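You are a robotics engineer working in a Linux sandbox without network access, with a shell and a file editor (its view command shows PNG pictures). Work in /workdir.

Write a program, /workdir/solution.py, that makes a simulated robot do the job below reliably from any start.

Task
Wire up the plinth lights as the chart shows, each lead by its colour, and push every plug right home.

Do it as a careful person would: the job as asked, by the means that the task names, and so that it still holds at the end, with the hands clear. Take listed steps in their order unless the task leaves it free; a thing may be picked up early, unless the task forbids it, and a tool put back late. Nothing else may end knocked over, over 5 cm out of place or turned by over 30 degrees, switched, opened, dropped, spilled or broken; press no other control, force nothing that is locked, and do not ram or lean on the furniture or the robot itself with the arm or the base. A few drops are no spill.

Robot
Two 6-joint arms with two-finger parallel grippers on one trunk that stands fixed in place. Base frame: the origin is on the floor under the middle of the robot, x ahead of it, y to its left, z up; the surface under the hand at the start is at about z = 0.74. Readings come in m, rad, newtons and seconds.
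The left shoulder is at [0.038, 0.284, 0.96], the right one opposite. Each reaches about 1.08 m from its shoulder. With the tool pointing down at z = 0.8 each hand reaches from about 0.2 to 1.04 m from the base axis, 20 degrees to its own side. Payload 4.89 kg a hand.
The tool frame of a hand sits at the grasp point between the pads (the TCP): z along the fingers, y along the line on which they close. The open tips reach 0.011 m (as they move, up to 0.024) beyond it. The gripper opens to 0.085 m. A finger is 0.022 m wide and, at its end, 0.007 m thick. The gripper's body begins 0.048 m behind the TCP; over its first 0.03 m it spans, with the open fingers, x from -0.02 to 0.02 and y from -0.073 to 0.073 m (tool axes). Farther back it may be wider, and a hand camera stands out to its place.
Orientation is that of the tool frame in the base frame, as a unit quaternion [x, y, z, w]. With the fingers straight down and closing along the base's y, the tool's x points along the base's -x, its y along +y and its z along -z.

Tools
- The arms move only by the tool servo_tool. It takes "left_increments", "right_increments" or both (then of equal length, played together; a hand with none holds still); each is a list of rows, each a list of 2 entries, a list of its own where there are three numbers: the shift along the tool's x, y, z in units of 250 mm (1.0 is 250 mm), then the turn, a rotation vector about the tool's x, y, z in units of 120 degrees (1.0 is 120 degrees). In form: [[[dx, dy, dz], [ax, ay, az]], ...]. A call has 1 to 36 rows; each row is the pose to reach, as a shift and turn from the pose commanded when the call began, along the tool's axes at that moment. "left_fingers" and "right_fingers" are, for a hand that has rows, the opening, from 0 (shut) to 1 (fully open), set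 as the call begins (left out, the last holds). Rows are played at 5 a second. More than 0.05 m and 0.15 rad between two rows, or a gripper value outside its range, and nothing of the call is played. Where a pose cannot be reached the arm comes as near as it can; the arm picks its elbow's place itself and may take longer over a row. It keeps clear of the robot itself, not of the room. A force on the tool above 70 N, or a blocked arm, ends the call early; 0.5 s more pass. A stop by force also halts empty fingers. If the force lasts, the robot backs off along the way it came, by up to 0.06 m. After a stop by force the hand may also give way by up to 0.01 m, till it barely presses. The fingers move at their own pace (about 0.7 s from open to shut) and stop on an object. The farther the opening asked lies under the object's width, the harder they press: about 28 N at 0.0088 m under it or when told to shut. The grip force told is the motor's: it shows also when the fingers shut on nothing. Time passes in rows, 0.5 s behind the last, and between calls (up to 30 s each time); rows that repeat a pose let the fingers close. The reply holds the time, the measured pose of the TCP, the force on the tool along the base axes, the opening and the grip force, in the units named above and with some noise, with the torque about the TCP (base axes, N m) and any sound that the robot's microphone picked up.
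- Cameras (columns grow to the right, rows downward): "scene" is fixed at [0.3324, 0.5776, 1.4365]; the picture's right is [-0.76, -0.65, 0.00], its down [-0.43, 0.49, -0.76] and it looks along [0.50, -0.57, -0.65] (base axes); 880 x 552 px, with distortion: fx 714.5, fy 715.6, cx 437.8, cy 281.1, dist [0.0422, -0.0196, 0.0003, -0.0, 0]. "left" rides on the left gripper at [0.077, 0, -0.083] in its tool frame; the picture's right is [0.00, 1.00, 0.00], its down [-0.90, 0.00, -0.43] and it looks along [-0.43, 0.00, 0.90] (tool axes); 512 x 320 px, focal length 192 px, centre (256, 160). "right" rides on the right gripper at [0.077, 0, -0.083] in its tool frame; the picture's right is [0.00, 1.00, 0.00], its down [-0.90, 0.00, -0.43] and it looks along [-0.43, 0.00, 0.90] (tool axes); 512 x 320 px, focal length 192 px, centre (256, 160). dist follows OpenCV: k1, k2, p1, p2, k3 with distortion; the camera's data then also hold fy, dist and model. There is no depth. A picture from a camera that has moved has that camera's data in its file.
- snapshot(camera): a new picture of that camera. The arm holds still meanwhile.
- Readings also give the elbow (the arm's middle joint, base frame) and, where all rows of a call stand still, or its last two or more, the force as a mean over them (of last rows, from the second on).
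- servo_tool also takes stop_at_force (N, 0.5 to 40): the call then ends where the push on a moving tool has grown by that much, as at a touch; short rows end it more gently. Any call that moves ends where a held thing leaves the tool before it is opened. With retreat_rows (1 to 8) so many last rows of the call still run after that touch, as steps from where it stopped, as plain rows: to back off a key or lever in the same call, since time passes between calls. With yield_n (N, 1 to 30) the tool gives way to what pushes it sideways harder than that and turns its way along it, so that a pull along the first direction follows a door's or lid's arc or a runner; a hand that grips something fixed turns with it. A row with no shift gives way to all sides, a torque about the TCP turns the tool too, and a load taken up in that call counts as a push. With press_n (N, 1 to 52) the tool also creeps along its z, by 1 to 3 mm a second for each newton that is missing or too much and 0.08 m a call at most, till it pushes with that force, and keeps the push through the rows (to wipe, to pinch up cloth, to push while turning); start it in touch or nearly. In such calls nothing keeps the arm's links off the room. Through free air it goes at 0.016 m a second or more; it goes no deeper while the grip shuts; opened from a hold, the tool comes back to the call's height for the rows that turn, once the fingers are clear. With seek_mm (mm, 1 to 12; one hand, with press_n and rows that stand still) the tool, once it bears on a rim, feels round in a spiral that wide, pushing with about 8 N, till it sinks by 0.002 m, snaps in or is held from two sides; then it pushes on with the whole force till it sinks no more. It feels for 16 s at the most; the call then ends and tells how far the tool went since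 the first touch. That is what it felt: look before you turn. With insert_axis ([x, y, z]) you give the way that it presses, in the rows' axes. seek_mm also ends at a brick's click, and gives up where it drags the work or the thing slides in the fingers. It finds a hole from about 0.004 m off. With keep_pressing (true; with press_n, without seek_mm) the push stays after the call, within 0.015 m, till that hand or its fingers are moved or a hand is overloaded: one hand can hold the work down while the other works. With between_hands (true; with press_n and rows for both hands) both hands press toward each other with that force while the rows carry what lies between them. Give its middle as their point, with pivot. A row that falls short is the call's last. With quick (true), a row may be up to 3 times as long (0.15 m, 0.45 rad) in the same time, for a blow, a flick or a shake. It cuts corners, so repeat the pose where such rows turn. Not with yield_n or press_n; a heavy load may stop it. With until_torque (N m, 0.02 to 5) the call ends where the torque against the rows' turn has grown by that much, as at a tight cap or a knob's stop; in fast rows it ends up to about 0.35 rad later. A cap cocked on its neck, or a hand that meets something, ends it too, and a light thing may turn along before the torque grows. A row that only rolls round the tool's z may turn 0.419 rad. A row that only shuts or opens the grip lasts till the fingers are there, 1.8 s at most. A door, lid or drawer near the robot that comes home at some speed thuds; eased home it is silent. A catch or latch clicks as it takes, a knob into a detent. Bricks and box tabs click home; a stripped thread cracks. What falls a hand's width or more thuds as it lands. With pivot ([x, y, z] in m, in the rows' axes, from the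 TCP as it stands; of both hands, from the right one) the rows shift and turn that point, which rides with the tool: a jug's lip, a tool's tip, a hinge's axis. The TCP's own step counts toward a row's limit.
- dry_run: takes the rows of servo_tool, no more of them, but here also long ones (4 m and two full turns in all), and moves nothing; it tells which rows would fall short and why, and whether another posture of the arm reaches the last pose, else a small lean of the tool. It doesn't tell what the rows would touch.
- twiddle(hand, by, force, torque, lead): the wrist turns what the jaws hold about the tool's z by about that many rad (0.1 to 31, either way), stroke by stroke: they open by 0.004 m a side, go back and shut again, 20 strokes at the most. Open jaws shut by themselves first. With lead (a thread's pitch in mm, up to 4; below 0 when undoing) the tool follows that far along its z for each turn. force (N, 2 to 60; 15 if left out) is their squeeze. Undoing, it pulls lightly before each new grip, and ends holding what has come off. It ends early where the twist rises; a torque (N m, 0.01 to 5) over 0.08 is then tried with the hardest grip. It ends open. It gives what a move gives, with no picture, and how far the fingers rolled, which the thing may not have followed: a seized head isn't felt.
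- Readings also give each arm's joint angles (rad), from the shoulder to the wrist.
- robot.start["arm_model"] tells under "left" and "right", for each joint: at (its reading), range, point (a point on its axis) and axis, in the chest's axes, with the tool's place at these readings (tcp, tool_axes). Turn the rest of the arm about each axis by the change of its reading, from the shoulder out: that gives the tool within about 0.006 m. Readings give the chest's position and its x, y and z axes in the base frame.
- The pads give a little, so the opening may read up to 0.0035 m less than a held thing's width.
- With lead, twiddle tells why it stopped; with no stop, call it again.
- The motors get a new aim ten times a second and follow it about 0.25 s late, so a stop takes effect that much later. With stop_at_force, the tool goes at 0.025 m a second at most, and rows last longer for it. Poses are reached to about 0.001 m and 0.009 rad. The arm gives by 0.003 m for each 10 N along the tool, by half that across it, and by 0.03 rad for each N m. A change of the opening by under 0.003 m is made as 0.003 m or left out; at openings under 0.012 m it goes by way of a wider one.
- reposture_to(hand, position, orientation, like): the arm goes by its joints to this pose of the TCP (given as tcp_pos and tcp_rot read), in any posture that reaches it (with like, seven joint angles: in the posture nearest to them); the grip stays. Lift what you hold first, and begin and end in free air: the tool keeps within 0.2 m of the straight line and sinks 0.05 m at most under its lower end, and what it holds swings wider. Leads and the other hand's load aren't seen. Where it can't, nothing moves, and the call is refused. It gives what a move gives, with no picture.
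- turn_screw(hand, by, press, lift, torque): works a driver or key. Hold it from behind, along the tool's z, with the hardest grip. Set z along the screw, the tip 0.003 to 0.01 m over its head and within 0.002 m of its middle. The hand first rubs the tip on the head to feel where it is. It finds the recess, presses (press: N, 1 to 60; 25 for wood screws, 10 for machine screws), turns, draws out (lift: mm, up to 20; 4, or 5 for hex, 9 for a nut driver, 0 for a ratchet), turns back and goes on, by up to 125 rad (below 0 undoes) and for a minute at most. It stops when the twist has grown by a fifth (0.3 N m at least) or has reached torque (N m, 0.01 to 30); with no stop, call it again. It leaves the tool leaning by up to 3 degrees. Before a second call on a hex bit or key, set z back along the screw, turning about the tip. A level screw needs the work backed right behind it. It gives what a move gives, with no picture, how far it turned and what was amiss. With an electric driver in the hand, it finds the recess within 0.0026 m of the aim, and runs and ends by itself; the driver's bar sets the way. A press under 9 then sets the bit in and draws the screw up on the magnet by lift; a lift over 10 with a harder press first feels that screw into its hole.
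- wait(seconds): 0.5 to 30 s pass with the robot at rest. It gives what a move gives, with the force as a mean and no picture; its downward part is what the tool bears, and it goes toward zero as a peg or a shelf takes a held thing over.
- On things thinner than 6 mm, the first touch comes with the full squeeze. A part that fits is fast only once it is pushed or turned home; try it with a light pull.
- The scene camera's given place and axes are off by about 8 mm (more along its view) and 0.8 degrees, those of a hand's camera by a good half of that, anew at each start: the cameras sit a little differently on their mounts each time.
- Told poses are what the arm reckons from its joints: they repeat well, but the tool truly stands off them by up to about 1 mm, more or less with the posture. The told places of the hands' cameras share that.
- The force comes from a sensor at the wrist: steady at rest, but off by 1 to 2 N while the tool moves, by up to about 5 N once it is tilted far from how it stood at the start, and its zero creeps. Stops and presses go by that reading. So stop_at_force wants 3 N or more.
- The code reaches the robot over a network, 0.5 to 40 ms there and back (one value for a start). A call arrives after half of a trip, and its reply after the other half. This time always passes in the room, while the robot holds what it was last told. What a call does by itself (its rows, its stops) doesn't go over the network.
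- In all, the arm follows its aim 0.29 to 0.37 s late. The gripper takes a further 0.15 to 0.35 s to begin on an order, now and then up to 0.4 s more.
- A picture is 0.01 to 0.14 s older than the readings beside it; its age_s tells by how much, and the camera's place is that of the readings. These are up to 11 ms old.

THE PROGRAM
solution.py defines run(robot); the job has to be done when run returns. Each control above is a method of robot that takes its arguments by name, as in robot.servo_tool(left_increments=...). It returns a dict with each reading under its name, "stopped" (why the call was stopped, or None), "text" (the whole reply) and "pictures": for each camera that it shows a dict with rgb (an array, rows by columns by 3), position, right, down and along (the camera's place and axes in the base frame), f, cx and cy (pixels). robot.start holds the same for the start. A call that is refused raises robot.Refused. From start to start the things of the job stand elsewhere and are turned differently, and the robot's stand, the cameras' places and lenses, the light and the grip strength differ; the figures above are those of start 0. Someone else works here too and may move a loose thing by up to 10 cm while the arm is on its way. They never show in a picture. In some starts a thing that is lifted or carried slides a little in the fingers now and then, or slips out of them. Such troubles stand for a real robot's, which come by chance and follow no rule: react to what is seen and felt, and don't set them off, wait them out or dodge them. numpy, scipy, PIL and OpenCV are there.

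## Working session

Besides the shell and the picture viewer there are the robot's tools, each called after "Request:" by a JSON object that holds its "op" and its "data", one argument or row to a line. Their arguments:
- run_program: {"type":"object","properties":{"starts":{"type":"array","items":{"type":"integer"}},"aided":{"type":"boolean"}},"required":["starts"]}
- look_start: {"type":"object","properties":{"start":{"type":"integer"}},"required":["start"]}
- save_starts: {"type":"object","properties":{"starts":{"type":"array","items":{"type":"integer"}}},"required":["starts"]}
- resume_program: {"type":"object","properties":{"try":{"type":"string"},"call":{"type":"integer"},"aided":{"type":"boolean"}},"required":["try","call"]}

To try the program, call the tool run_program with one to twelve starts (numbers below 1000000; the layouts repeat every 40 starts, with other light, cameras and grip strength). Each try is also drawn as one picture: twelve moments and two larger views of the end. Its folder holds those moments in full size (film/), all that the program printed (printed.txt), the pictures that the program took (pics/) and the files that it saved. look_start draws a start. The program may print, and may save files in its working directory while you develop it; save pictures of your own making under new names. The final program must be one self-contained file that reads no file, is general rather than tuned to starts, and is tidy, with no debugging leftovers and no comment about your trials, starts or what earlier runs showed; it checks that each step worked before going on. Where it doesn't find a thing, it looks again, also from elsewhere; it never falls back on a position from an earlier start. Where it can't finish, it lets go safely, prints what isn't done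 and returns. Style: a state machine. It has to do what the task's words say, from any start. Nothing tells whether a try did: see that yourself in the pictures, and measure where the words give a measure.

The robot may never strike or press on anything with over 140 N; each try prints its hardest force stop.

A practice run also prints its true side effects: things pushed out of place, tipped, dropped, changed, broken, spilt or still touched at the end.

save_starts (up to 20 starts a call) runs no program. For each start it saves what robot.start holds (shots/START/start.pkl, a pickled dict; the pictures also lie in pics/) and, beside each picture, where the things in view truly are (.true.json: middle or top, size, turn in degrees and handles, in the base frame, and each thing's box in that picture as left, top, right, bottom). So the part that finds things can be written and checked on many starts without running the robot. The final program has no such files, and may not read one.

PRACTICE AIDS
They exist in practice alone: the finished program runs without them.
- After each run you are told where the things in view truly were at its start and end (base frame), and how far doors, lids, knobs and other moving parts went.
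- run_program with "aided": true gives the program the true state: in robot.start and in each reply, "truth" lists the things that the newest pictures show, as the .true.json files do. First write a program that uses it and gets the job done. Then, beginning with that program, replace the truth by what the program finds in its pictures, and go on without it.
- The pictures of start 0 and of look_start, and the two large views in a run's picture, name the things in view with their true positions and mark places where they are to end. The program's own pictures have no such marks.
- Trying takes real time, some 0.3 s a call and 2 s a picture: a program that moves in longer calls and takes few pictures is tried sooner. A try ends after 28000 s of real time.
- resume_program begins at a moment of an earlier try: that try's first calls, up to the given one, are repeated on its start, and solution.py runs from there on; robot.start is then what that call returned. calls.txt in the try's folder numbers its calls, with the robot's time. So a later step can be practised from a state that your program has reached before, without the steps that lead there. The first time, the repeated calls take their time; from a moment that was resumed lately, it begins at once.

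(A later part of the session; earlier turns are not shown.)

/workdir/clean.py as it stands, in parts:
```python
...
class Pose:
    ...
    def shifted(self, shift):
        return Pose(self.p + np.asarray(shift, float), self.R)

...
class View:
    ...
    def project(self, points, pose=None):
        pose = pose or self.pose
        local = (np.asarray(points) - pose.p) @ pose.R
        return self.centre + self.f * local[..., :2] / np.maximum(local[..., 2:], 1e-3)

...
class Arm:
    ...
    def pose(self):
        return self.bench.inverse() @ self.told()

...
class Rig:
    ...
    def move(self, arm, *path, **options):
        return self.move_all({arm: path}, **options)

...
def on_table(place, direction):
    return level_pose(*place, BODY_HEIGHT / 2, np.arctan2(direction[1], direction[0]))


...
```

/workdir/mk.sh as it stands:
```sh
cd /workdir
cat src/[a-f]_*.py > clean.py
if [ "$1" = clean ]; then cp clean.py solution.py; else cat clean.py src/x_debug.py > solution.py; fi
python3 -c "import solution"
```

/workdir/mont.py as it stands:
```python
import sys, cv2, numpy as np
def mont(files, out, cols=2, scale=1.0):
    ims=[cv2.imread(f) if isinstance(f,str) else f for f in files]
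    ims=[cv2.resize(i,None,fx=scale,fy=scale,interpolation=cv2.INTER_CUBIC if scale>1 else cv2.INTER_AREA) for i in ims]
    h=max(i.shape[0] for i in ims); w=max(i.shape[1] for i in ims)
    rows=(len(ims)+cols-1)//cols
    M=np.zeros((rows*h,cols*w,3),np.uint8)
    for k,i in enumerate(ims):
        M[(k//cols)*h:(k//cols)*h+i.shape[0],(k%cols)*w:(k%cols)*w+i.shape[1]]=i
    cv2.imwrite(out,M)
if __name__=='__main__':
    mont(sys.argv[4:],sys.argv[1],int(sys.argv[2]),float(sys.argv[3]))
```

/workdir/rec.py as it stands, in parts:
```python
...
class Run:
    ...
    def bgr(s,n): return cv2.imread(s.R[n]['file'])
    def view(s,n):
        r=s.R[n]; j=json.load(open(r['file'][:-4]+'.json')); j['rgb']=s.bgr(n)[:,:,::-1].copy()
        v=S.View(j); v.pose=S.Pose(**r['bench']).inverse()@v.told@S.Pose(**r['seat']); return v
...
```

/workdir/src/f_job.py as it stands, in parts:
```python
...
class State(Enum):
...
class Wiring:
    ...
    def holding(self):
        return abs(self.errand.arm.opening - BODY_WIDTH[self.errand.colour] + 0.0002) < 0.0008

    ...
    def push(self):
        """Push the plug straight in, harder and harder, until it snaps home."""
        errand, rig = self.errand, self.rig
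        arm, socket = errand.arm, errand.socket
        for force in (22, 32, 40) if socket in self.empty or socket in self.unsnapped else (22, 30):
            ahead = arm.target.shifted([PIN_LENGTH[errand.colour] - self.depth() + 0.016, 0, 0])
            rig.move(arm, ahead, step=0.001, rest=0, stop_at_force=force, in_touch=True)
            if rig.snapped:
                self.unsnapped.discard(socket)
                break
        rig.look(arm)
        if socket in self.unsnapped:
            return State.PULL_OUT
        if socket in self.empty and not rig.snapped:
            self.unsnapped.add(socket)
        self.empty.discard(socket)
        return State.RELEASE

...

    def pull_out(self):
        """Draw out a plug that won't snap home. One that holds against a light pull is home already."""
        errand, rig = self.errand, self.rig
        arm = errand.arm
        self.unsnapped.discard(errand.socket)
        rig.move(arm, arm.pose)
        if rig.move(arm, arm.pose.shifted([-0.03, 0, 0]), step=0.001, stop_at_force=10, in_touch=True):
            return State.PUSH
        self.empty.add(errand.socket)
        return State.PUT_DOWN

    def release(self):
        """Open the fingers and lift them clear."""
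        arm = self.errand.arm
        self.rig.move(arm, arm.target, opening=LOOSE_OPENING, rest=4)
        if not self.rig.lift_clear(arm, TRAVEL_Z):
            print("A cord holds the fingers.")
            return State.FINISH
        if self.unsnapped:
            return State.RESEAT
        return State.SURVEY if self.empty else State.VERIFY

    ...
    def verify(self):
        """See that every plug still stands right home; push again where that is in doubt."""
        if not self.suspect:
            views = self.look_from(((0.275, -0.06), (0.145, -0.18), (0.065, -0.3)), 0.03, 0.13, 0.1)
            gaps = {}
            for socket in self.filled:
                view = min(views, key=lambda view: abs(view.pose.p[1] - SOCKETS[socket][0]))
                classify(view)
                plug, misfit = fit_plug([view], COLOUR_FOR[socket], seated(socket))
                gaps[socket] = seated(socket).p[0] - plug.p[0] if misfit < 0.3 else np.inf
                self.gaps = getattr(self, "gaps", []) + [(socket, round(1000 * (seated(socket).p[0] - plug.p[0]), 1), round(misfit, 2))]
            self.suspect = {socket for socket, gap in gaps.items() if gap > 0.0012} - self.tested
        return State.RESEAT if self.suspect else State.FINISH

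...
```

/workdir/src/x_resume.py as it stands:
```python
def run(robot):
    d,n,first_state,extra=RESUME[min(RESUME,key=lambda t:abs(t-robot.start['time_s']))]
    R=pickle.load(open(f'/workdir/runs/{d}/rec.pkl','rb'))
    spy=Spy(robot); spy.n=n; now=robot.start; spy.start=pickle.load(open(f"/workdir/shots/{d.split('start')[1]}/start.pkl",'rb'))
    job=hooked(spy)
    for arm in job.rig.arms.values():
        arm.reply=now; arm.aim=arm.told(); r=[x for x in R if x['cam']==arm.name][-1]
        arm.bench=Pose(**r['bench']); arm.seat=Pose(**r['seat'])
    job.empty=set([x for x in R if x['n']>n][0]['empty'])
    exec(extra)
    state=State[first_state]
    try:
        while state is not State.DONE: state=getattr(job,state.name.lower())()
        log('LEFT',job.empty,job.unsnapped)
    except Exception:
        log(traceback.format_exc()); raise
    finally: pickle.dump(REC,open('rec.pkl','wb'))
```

View /workdir/v/a.png

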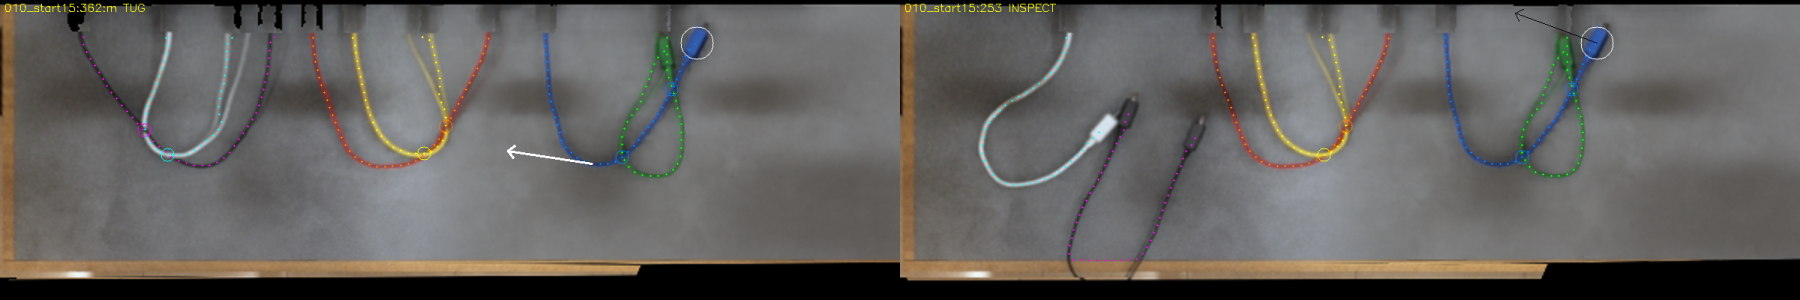

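```bash
cd /workdir && cat > mkres.sh <<'EOF'
cd /workdir; sh mk.sh
cat resume_table.py src/x_resume.py >> solution.py; python3 -c "import solution"
EOF
cat > resume_table.py <<'EOF'
RESUME={622.6:('010_start2',361,'SURVEY',''),325.3:('010_start9',194,'SURVEY',''),602.2:('010_start14',362,'SURVEY',''),575.8:('010_start15',360,'SURVEY',''),
 230.0:('010_start4',144,'RESEAT','job.empty.discard("CONTROLLER DIM"); job.unsnapped.add("CONTROLLER DIM")')}
EOF
sh mkres.sh
```

```text
(no output)
```

Request:
{"op": "resume_program", "data": {
  "try": "010_start4",
  "call": 144,
  "aided": true
}}

```text
start 4: the program ran to its end; ended at 753 s after 304 calls; force stops 0; side effects: none; picture: runs/011_start4/film.png
truly, at the start (base frame, m): black lead middle [0.731, 0.221, 0.743]; black plug middle [0.836, 0.272, 0.746], turned -95.0 degrees; black plug middle [0.829, 0.2, 0.746], turned -95.0 degrees; white lead middle [0.643, 0.237, 0.743]; white plug middle [0.738, 0.273, 0.746], turned -90.0 degrees; white plug middle [0.738, 0.201, 0.747], turned -90.0 degrees; yellow lead middle [0.731, -0.068, 0.743]; yellow plug middle [0.816, -0.013, 0.746], turned -78.0 degrees; yellow plug middle [0.831, -0.083, 0.746], turned -78.0 degrees; red lead middle [0.716, 0.116, 0.743]; red plug middle [0.826, 0.144, 0.746], turned -94.0 degrees; red plug middle [0.82, 0.072, 0.746], turned -94.0 degrees; blue lead middle [0.656, -0.209, 0.743]; blue plug middle [0.744, -0.164, 0.746], turned -84.0 degrees; blue plug middle [0.752, -0.235, 0.746], turned -84.0 degrees; green lead middle [0.757, -0.158, 0.743]
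truly, at the end (base frame, m): black lead middle [0.855, 0.249, 0.771]; black plug middle [0.892, 0.365, 0.774], turned -89.0 degrees; black plug middle [0.892, 0.175, 0.774], turned -93.0 degrees; white lead middle [0.8, 0.248, 0.758]; white plug middle [0.894, 0.283, 0.774], turned -90.0 degrees; white plug middle [0.892, 0.212, 0.774], turned -90.0 degrees; yellow lead middle [0.81, 0.071, 0.761]; yellow plug middle [0.894, 0.029, 0.774], turned -90.0 degrees; yellow plug middle [0.894, 0.098, 0.774], turned -90.0 degrees; red lead middle [0.794, 0.042, 0.756]; red plug middle [0.892, 0.136, 0.774], turned -90.0 degrees; red plug middle [0.892, -0.044, 0.774], turned -91.0 degrees; blue lead middle [0.801, -0.131, 0.758]; blue plug middle [0.892, -0.096, 0.774], turned -90.0 degrees; blue plug middle [0.892, -0.166, 0.774], turned -90.0 degrees; green lead middle [0.802, -0.252, 0.758]
```

```bash
cd /workdir; head -30 runs/011_start4/log.txt | cut -c1-170; grep -E '^(choose|verify|reseat|LEFT|finish|pull)' runs/011_start4/log.txt | cut -c1-260
```

```text
    145 t=232 tcp [-25.9, 162.3, 120.5] F [0.3, -0.0, -0.5] w 20.7 g 0.1   
    146 t=234 tcp [-25.9, 162.5, 104.2] F [0.2, -0.0, -0.1] w 20.7 g 0.1   
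    147 t=237 tcp [-26.0, 162.2, 54.7] F [-0.2, 0.2, 0.9] w 20.7 g 0.1   
    148 t=239 tcp [-25.9, 162.3, 54.8] F [0.0, 0.0, 0.3] w 14.8 g 0.1   
    149 t=241 tcp [-25.9, 162.3, 54.8] F [0.1, 0.2, 0.1] w 12.8 g 30.9   
    150 look true [-16.4, 162.6, 34.9] yaw 0 tilt 88 true-est [-2.4, 0.4, 0.9]
reseat[145-150] -> PUSH (0.0s) white -> CONTROLLER DIM left lean 0.15 plug [-14.0, 162.0] 0deg
    151 t=244 tcp [-25.8, 162.1, 54.9] F [-0.4, 0.0, 1.4] w 12.8 g 30.5  TOUCH  
    152 t=247 tcp [-24.1, 162.1, 54.1] F [-0.5, 0.4, 1.6] w 13.3 g 30.9  TOUCH  
    153 t=250 tcp [-19.7, 162.4, 52.7] F [-33.6, 4.4, 4.5] w 13.3 g 30.7   
    154 look true [-16.4, 162.6, 33.9] yaw 0 tilt 91 true-est [-7.9, 0.3, 2.3]
push[151-154] -> PULL_OUT (0.0s) 
    155 t=252 tcp [-20.2, 162.7, 52.4] F [-0.9, 0.6, -0.3] w 13.3 g 30.3   
    156 t=253 tcp [-20.8, 162.6, 52.5] F [0.7, 0.1, 0.1] w 13.3 g 30.9  TOUCH  
pull_out[155-156] -> PUSH (0.0s) 
    157 t=256 tcp [-19.9, 162.3, 52.7] F [-0.4, 0.7, 0.0] w 13.3 g 30.8  TOUCH  
    158 t=259 tcp [-19.6, 162.3, 52.7] F [-0.5, 0.7, 0.3] w 12.8 g 31.3  TOUCH  
    159 look true [-16.4, 162.6, 32.9] yaw 0 tilt 91 true-est [-8.1, 0.4, 1.3]
push[157-159] -> RELEASE (0.0s) 
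    160 t=261 tcp [-18.9, 162.8, 53.1] F [0.4, 1.2, 0.5] w 23.6 g 0.1   
    161 t=264 tcp [-29.0, 163.0, 110.0] F [0.3, -0.0, -0.4] w 24.0 g 0.1   
release[160-161] -> SURVEY (0.0s) 
survey[162-167] -> CHOOSE (2.8s) blu>gre
choose[168-167] -> INSPECT (0.0s) red -> PLINTH 1 IN right lean 0.15 plug [-84.0, 23.5] 0deg
    175 look true [-85.6, 22.5, 6.1] yaw -4 tilt 90 true-est [0.3, 0.3, -0.4]
inspect[168-175] -> GRASP (1.4s) plug [-85.9, 22.2] -5deg misfit 0.09 open 0.022 route [[0, 0, 2]] back 0.000
    176 t=281 tcp [-91.2, 22.2, 77.0] F [0.5, 0.2, 0.2] w 21.9 g 0.0   
    177 t=285 tcp [-91.3, 22.8, 26.5] F [0.6, 0.5, 0.5] w 21.9 g 0.1   
    178 t=287 tcp [-91.3, 22.8, 26.5] F [0.5, 0.4, 0.0] w 14.8 g 0.0   
    179 t=289 tcp [-91.3, 22.8, 26.6] F [0.4, 0.0, 0.0] w 13.3 g 30.6   
reseat[145-150] -> PUSH (0.0s) white -> CONTROLLER DIM left lean 0.15 plug [-14.0, 162.0] 0deg
pull_out[155-156] -> PUSH (0.0s) 
choose[168-167] -> INSPECT (0.0s) red -> PLINTH 1 IN right lean 0.15 plug [-84.0, 23.5] 0deg
choose[200-199] -> INSPECT (0.0s) red -> CONTROLLER LIGHT left lean 0.15 plug [-79.5, 92.5] 40deg
choose[231-230] -> INSPECT (0.0s) yellow -> CONTROLLER SENSE left lean 0.15 plug [-75.0, -134.0] 10deg
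choose[263-262] -> INSPECT (0.0s) yellow -> SENSOR OUT left lean 0.15 plug [-90.0, -38.0] -90deg
choose[295-294] -> INSPECT (0.0s) blue -> PLINTH 1 OUT right lean 0.15 plug [-162.0, -213.5] 10deg
choose[329-328] -> INSPECT (0.0s) green -> PLINTH 2 OUT right lean 0.15 plug [-48.0, -210.5] -20deg
choose[360-359] -> INSPECT (0.0s) blue -> PLINTH 2 IN right lean 0.15 plug [-147.0, -285.5] -60deg
choose[391-390] -> INSPECT (0.0s) green -> PLINTH 3 IN right lean 0.15 plug [-55.5, -303.5] 0deg
verify[418-426] -> RESEAT (0.7s) bla:0.0/0.11 whi:0.1/0.12 whi:2.4/0.1 bla:11.8/0.3 red:-0.5/0.08 yel:-0.9/0.09 yel:-0.7/0.08 red:-0.7/0.09 blu:-0.7/0.07 blu:-0.8/0.07 gre:-0.5/0.08 gre:-0.6/0.07
reseat[427-432] -> PUSH (0.0s) black -> CONTROLLER POWER left lean 0.15 plug [-14.0, 124.0] 0deg
verify[438-446] -> FINISH (0.7s) bla:-0.2/0.12 whi:-0.2/0.13 whi:1.9/0.11 bla:7.9/0.25 red:-0.2/0.08 yel:-0.9/0.09 yel:-0.5/0.08 red:-0.4/0.08 blu:-0.4/0.07 blu:-0.5/0.07 gre:-0.5/0.08 gre:-0.5/0.07
finish[447-448] -> DONE (0.0s) 
LEFT set() set()
```

```bash
cd /workdir && python3 - <<'EOF'
from rec import *
r=Run('011_start4'); ims=[]
for n in (150,154,419,422,432):
    if n not in r.R: continue
    v=r.view(n); u=v.project(np.array([-0.02,0.15,0.034])).astype(int)
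    im=r.bgr(n); im=np.clip(im.astype(float)*min(2,120/np.median(im[:170])),0,255).astype(np.uint8)
    x0=int(np.clip(u[0]-80,0,512-160)); y0=int(np.clip(u[1]-65,0,320-130))
    ims.append(im[y0:y0+130,x0:x0+160][::-1,::-1].copy())
mont(ims,'v/a.png',3,3.6)
EOF
sed -n '/^verify\[418/,/^verify\[438/p' runs/011_start4/log.txt | cut -c1-150
```

```text
verify[418-426] -> RESEAT (0.7s) bla:0.0/0.11 whi:0.1/0.12 whi:2.4/0.1 bla:11.8/0.3 red:-0.5/0.08 yel:-0.9/0.09 yel:-0.7/0.08 red:-0.7/0.09 blu:-0.7/0
    427 t=718 tcp [-26.2, 124.0, 120.3] F [1.0, -0.3, 0.3] w 21.3 g 0.0   
    428 t=719 tcp [-25.8, 124.7, 104.6] F [0.9, -0.1, 0.9] w 21.3 g 0.0   
    429 t=723 tcp [-25.2, 123.8, 55.4] F [0.6, -1.5, 2.9] w 20.7 g 0.2   
    430 t=725 tcp [-24.6, 124.3, 54.7] F [0.6, 0.3, 2.3] w 15.1 g 0.9   
    431 t=727 tcp [-24.6, 124.5, 55.0] F [1.2, 0.7, 1.6] w 13.3 g 31.2   
    432 look true [-13.9, 124.6, 32.9] yaw -1 tilt 93 true-est [0.1, -0.0, -1.1]
reseat[427-432] -> PUSH (0.0s) black -> CONTROLLER POWER left lean 0.15 plug [-14.0, 124.0] 0deg
    433 t=729 tcp [-24.3, 124.2, 55.2] F [-0.9, 0.8, 3.4] w 13.3 g 30.9  TOUCH  
    434 t=732 tcp [-23.9, 124.2, 55.6] F [-0.6, 0.6, 2.5] w 12.8 g 30.7  TOUCH  
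    435 look true [-13.9, 124.6, 32.9] yaw 0 tilt 92 true-est [-0.2, 0.2, -1.5]
push[433-435] -> RELEASE (0.0s) 
    436 t=734 tcp [-23.7, 123.8, 56.1] F [0.8, -1.6, 1.4] w 24.0 g 0.1   
    437 t=737 tcp [-33.8, 124.0, 109.6] F [0.8, -0.1, 0.5] w 24.0 g 0.0   
release[436-437] -> VERIFY (0.0s) 
verify[438-446] -> FINISH (0.7s) bla:-0.2/0.12 whi:-0.2/0.13 whi:1.9/0.11 bla:7.9/0.25 red:-0.2/0.08 yel:-0.9/0.09 yel:-0.5/0.08 red:-0.4/0.08 blu:-0.
```

View /workdir/v/a.png

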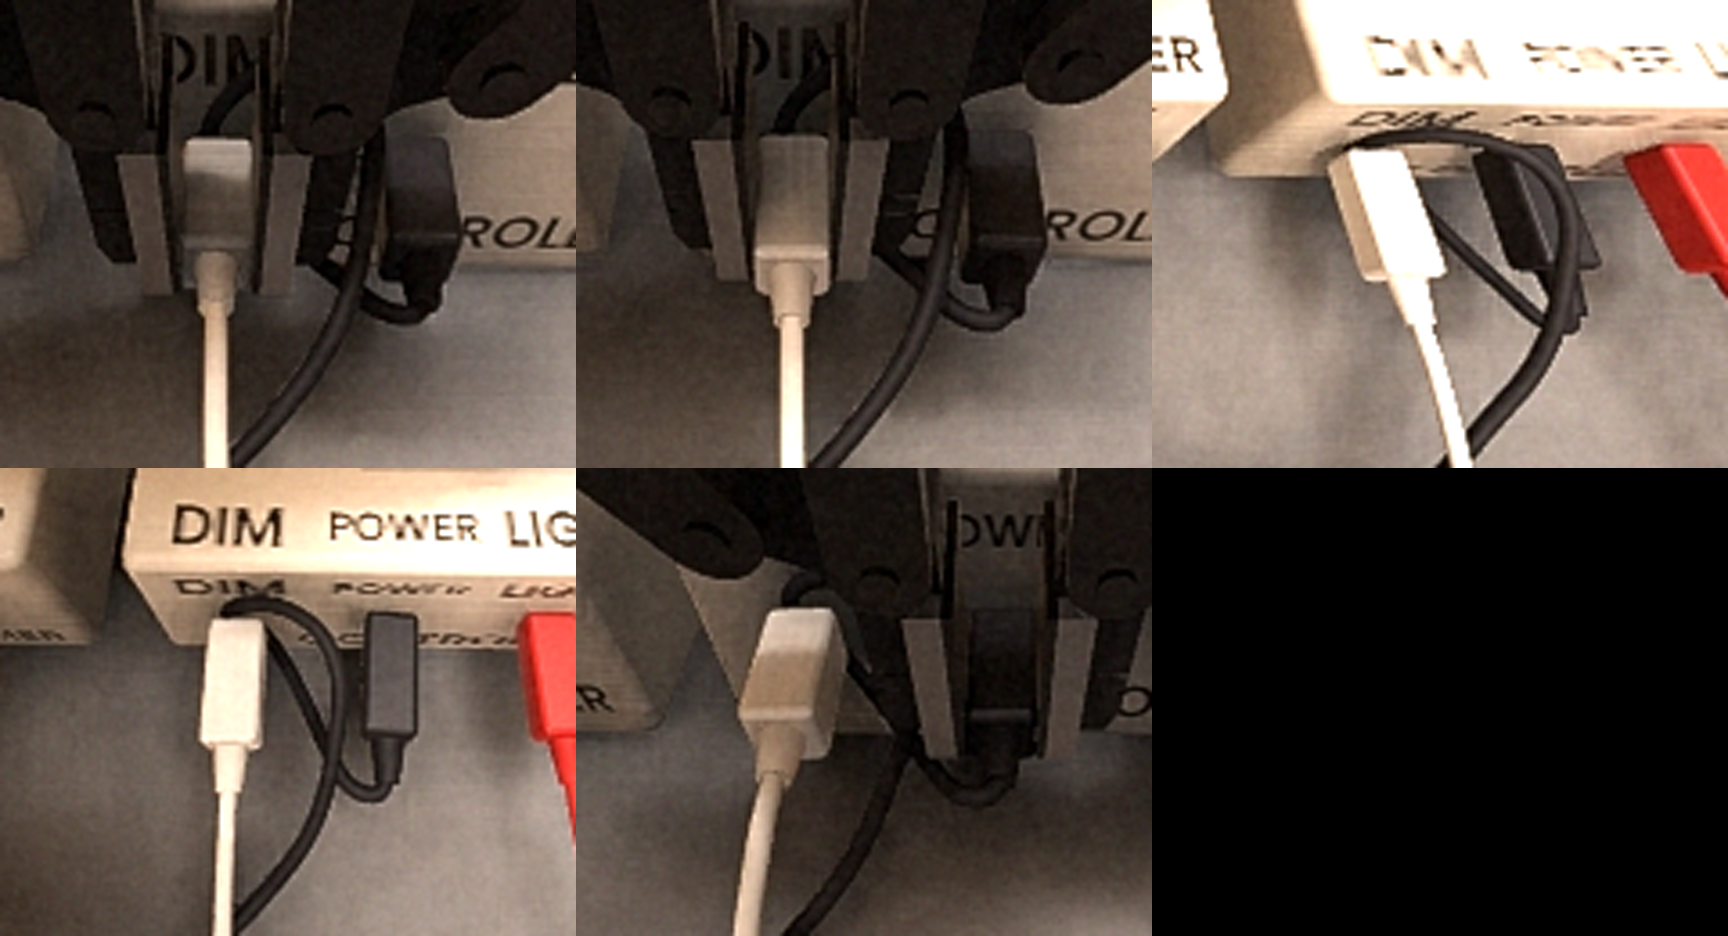

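```bash
cd /workdir && python3 - <<'EOF'
s=open('src/f_job.py').read()
a=s.index('    def pull_out(self)'); b=s.index('    def release(self)')
s=s[:a]+'''    def pull_out(self):
        """Draw out a plug that won't snap home, as when a cord is caught on its pin."""
        errand, rig = self.errand, self.rig
        arm = errand.arm
        rig.move(arm, arm.pose)
        if rig.move(arm, arm.pose.shifted([-0.03, 0, 0]), step=0.001, stop_at_force=40, in_touch=True) or not self.holding():
            return State.RELEASE
        self.unsnapped.discard(errand.socket)
        self.empty.add(errand.socket)
        return State.PUT_DOWN

'''+s[b:]
s=s.replace("for force in (22, 32, 40) if socket in self.empty or socket in self.unsnapped else (22, 30):","for force in (22, 32, 40) if socket in self.empty else (22, 32):")
s=s.replace('''            self.suspect = {socket for socket, gap in gaps.items() if gap > 0.0012} - self.tested''','''            usual = np.clip(np.median(list(gaps.values()) + [0.0]), -0.001, 0.001)
            self.suspect = {socket for socket, gap in gaps.items() if gap > usual + 0.0011} - self.tested''')
open('src/f_job.py','w').write(s)
s=open('src/x_resume.py').read()
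s=s.replace("while state is not State.DONE:","while state is not State.DONE and not (hasattr(job,'stop') and job.stop(job)):")
open('src/x_resume.py','w').write(s)
EOF
cat > resume_table.py <<'EOF'
RESUME={622.6:('010_start2',361,'SURVEY',''),325.3:('010_start9',194,'SURVEY','job.stop=lambda j:"CONTROLLER LIGHT" not in j.empty'),602.2:('010_start14',362,'SURVEY',''),575.8:('010_start15',360,'SURVEY',''),
 230.0:('010_start4',144,'RESEAT','job.empty.discard("CONTROLLER DIM"); job.unsnapped.add("CONTROLLER DIM"); job.stop=lambda j:"CONTROLLER DIM" not in j.empty|j.unsnapped; job.layout=type("L",(),dict(free_spot=lambda s,c,k:on_table((-0.085,0.19),(1,0))))()')}
EOF
sh mkres.sh
```

```text
(no output)
```

Request:
{"op": "resume_program", "data": {
  "try": "010_start4",
  "call": 144,
  "aided": true
}}

```text
start 4: the program ran to its end; ended at 322 s after 45 calls; force stops 0; side effects: pl white lead b is still touched; pl black lead is still touched; picture: runs/012_start4/film.png
truly, at the start (base frame, m): black lead middle [0.731, 0.221, 0.743]; black plug middle [0.836, 0.272, 0.746], turned -95.0 degrees; black plug middle [0.829, 0.2, 0.746], turned -95.0 degrees; white lead middle [0.643, 0.237, 0.743]; white plug middle [0.738, 0.273, 0.746], turned -90.0 degrees; white plug middle [0.738, 0.201, 0.747], turned -90.0 degrees; yellow lead middle [0.731, -0.068, 0.743]; yellow plug middle [0.816, -0.013, 0.746], turned -78.0 degrees; yellow plug middle [0.831, -0.083, 0.746], turned -78.0 degrees; red lead middle [0.716, 0.116, 0.743]; red plug middle [0.826, 0.144, 0.746], turned -94.0 degrees; red plug middle [0.82, 0.072, 0.746], turned -94.0 degrees; blue lead middle [0.656, -0.209, 0.743]; blue plug middle [0.744, -0.164, 0.746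], turned -84.0 degrees; blue plug middle [0.752, -0.235, 0.746], turned -84.0 degrees; green lead middle [0.757, -0.158, 0.743]
truly, at the end (base frame, m): black lead middle [0.857, 0.245, 0.775]; black plug middle [0.892, 0.365, 0.774], turned -89.0 degrees; black plug middle [0.892, 0.175, 0.774], turned -93.0 degrees; white lead middle [0.801, 0.248, 0.759]; white plug middle [0.894, 0.283, 0.774], turned -90.0 degrees; white plug middle [0.893, 0.212, 0.775], turned -90.0 degrees; yellow lead middle [0.731, -0.068, 0.743]; yellow plug middle [0.816, -0.013, 0.746], turned -78.0 degrees; yellow plug middle [0.831, -0.083, 0.746], turned -78.0 degrees; red lead middle [0.716, 0.116, 0.743]; red plug middle [0.826, 0.144, 0.746], turned -94.0 degrees; red plug middle [0.82, 0.072, 0.746], turned -94.0 degrees; blue lead middle [0.656, -0.209, 0.743]; blue plug middle [0.744, -0.164, 0.746], turned -84.0 degrees; blue plug middle [0.752, -0.235, 0.746], turned -84.0 degrees; green lead middle [0.757, -0.158, 0.743]
```

Request:
{"op": "resume_program", "data": {
  "try": "010_start2",
  "call": 361,
  "aided": true
}}

```text
start 2: the program ran to its end; ended at 790 s after 94 calls; force stops 0; side effects: none; picture: runs/013_start2/film.png
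truly, at the start (base frame, m): black lead middle [0.672, 0.107, 0.744]; black plug middle [0.768, 0.181, 0.746], turned -64.0 degrees; black plug middle [0.778, 0.097, 0.746], turned -71.0 degrees; white lead middle [0.693, 0.35, 0.743]; white plug middle [0.793, 0.365, 0.746], turned -102.0 degrees; white plug middle [0.778, 0.294, 0.746], turned -102.0 degrees; yellow lead middle [0.647, -0.161, 0.743]; yellow plug middle [0.718, -0.086, 0.746], turned -64.0 degrees; yellow plug middle [0.747, -0.152, 0.747], turned -65.0 degrees; red lead middle [0.647, 0.019, 0.743]; red plug middle [0.732, 0.1, 0.746], turned -66.0 degrees; red plug middle [0.758, 0.022, 0.746], turned -67.0 degrees; blue lead middle [0.645, -0.321, 0.743]; blue plug middle [0.742, -0.345, 0.746], turned -125.0 degrees; blue plug middle [0.701, -0.404, 0.746], turned -125.0 degrees; green lead middle [0.665, -0.192, 0.744]
truly, at the end (base frame, m): black lead middle [0.752, 0.212, 0.762]; black plug middle [0.842, 0.124, 0.774], turned -166.0 degrees; white lead middle [0.752, 0.2, 0.762]; white plug middle [0.844, 0.233, 0.774], turned -90.0 degrees; white plug middle [0.844, 0.162, 0.774], turned -90.0 degrees; yellow lead middle [0.755, -0.008, 0.76]; yellow plug middle [0.844, 0.048, 0.774], turned -89.0 degrees; yellow plug middle [0.844, -0.021, 0.774], turned -89.0 degrees; red lead middle [0.744, -0.002, 0.757]; red plug middle [0.842, 0.086, 0.774], turned -90.0 degrees; red plug middle [0.842, -0.094, 0.774], turned -90.0 degrees; blue lead middle [0.751, -0.181, 0.758]; blue plug middle [0.842, -0.146, 0.774], turned -90.0 degrees; blue plug middle [0.842, -0.216, 0.774], turned -90.0 degrees; green lead middle [0.752, -0.298, 0.757]; green plug middle [0.842, -0.268, 0.774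], turned -90.0 degrees
```

Request:
{"op": "resume_program", "data": {
  "try": "010_start15",
  "call": 360,
  "aided": true
}}

```text
start 15: the program ran to its end; ended at 1204 s after 385 calls; force stops 0; side effects: none; picture: runs/014_start15/film.png
truly, at the start (base frame, m): black lead middle [0.687, 0.232, 0.743]; black plug middle [0.8, 0.219, 0.746], turned -114.0 degrees; black plug middle [0.769, 0.155, 0.746], turned -115.0 degrees; white lead middle [0.663, 0.315, 0.744]; white plug middle [0.759, 0.351, 0.746], turned -88.0 degrees; white plug middle [0.758, 0.28, 0.746], turned -91.0 degrees; yellow lead middle [0.752, -0.087, 0.743]; yellow plug middle [0.815, -0.015, 0.746], turned -62.0 degrees; yellow plug middle [0.856, -0.073, 0.746], turned -67.0 degrees; red lead middle [0.737, 0.092, 0.743]; red plug middle [0.85, 0.102, 0.746], turned -104.0 degrees; red plug middle [0.833, 0.032, 0.746], turned -104.0 degrees; blue lead middle [0.76, -0.235, 0.744]; blue plug middle [0.845, -0.183, 0.746], turned -80.0 degrees; blue plug middle [0.858, -0.254, 0.746], turned -80.0 degrees; green lead middle [0.756, -0.18, 0.743]
truly, at the end (base frame, m): black lead middle [0.796, 0.262, 0.758]; black plug middle [0.892, 0.365, 0.774], turned -90.0 degrees; black plug middle [0.892, 0.174, 0.774], turned -90.0 degrees; white lead middle [0.803, 0.261, 0.76]; white plug middle [0.894, 0.283, 0.774], turned -90.0 degrees; white plug middle [0.894, 0.212, 0.774], turned -90.0 degrees; yellow lead middle [0.803, 0.048, 0.76]; yellow plug middle [0.894, 0.098, 0.774], turned -90.0 degrees; yellow plug middle [0.894, 0.029, 0.774], turned -90.0 degrees; red lead middle [0.794, 0.052, 0.757]; red plug middle [0.892, 0.136, 0.774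], turned -90.0 degrees; red plug middle [0.892, -0.044, 0.774], turned -90.0 degrees; blue lead middle [0.801, -0.123, 0.759]; blue plug middle [0.892, -0.096, 0.774], turned -90.0 degrees; blue plug middle [0.892, -0.166, 0.774], turned -90.0 degrees; green lead middle [0.806, -0.24, 0.749]
```

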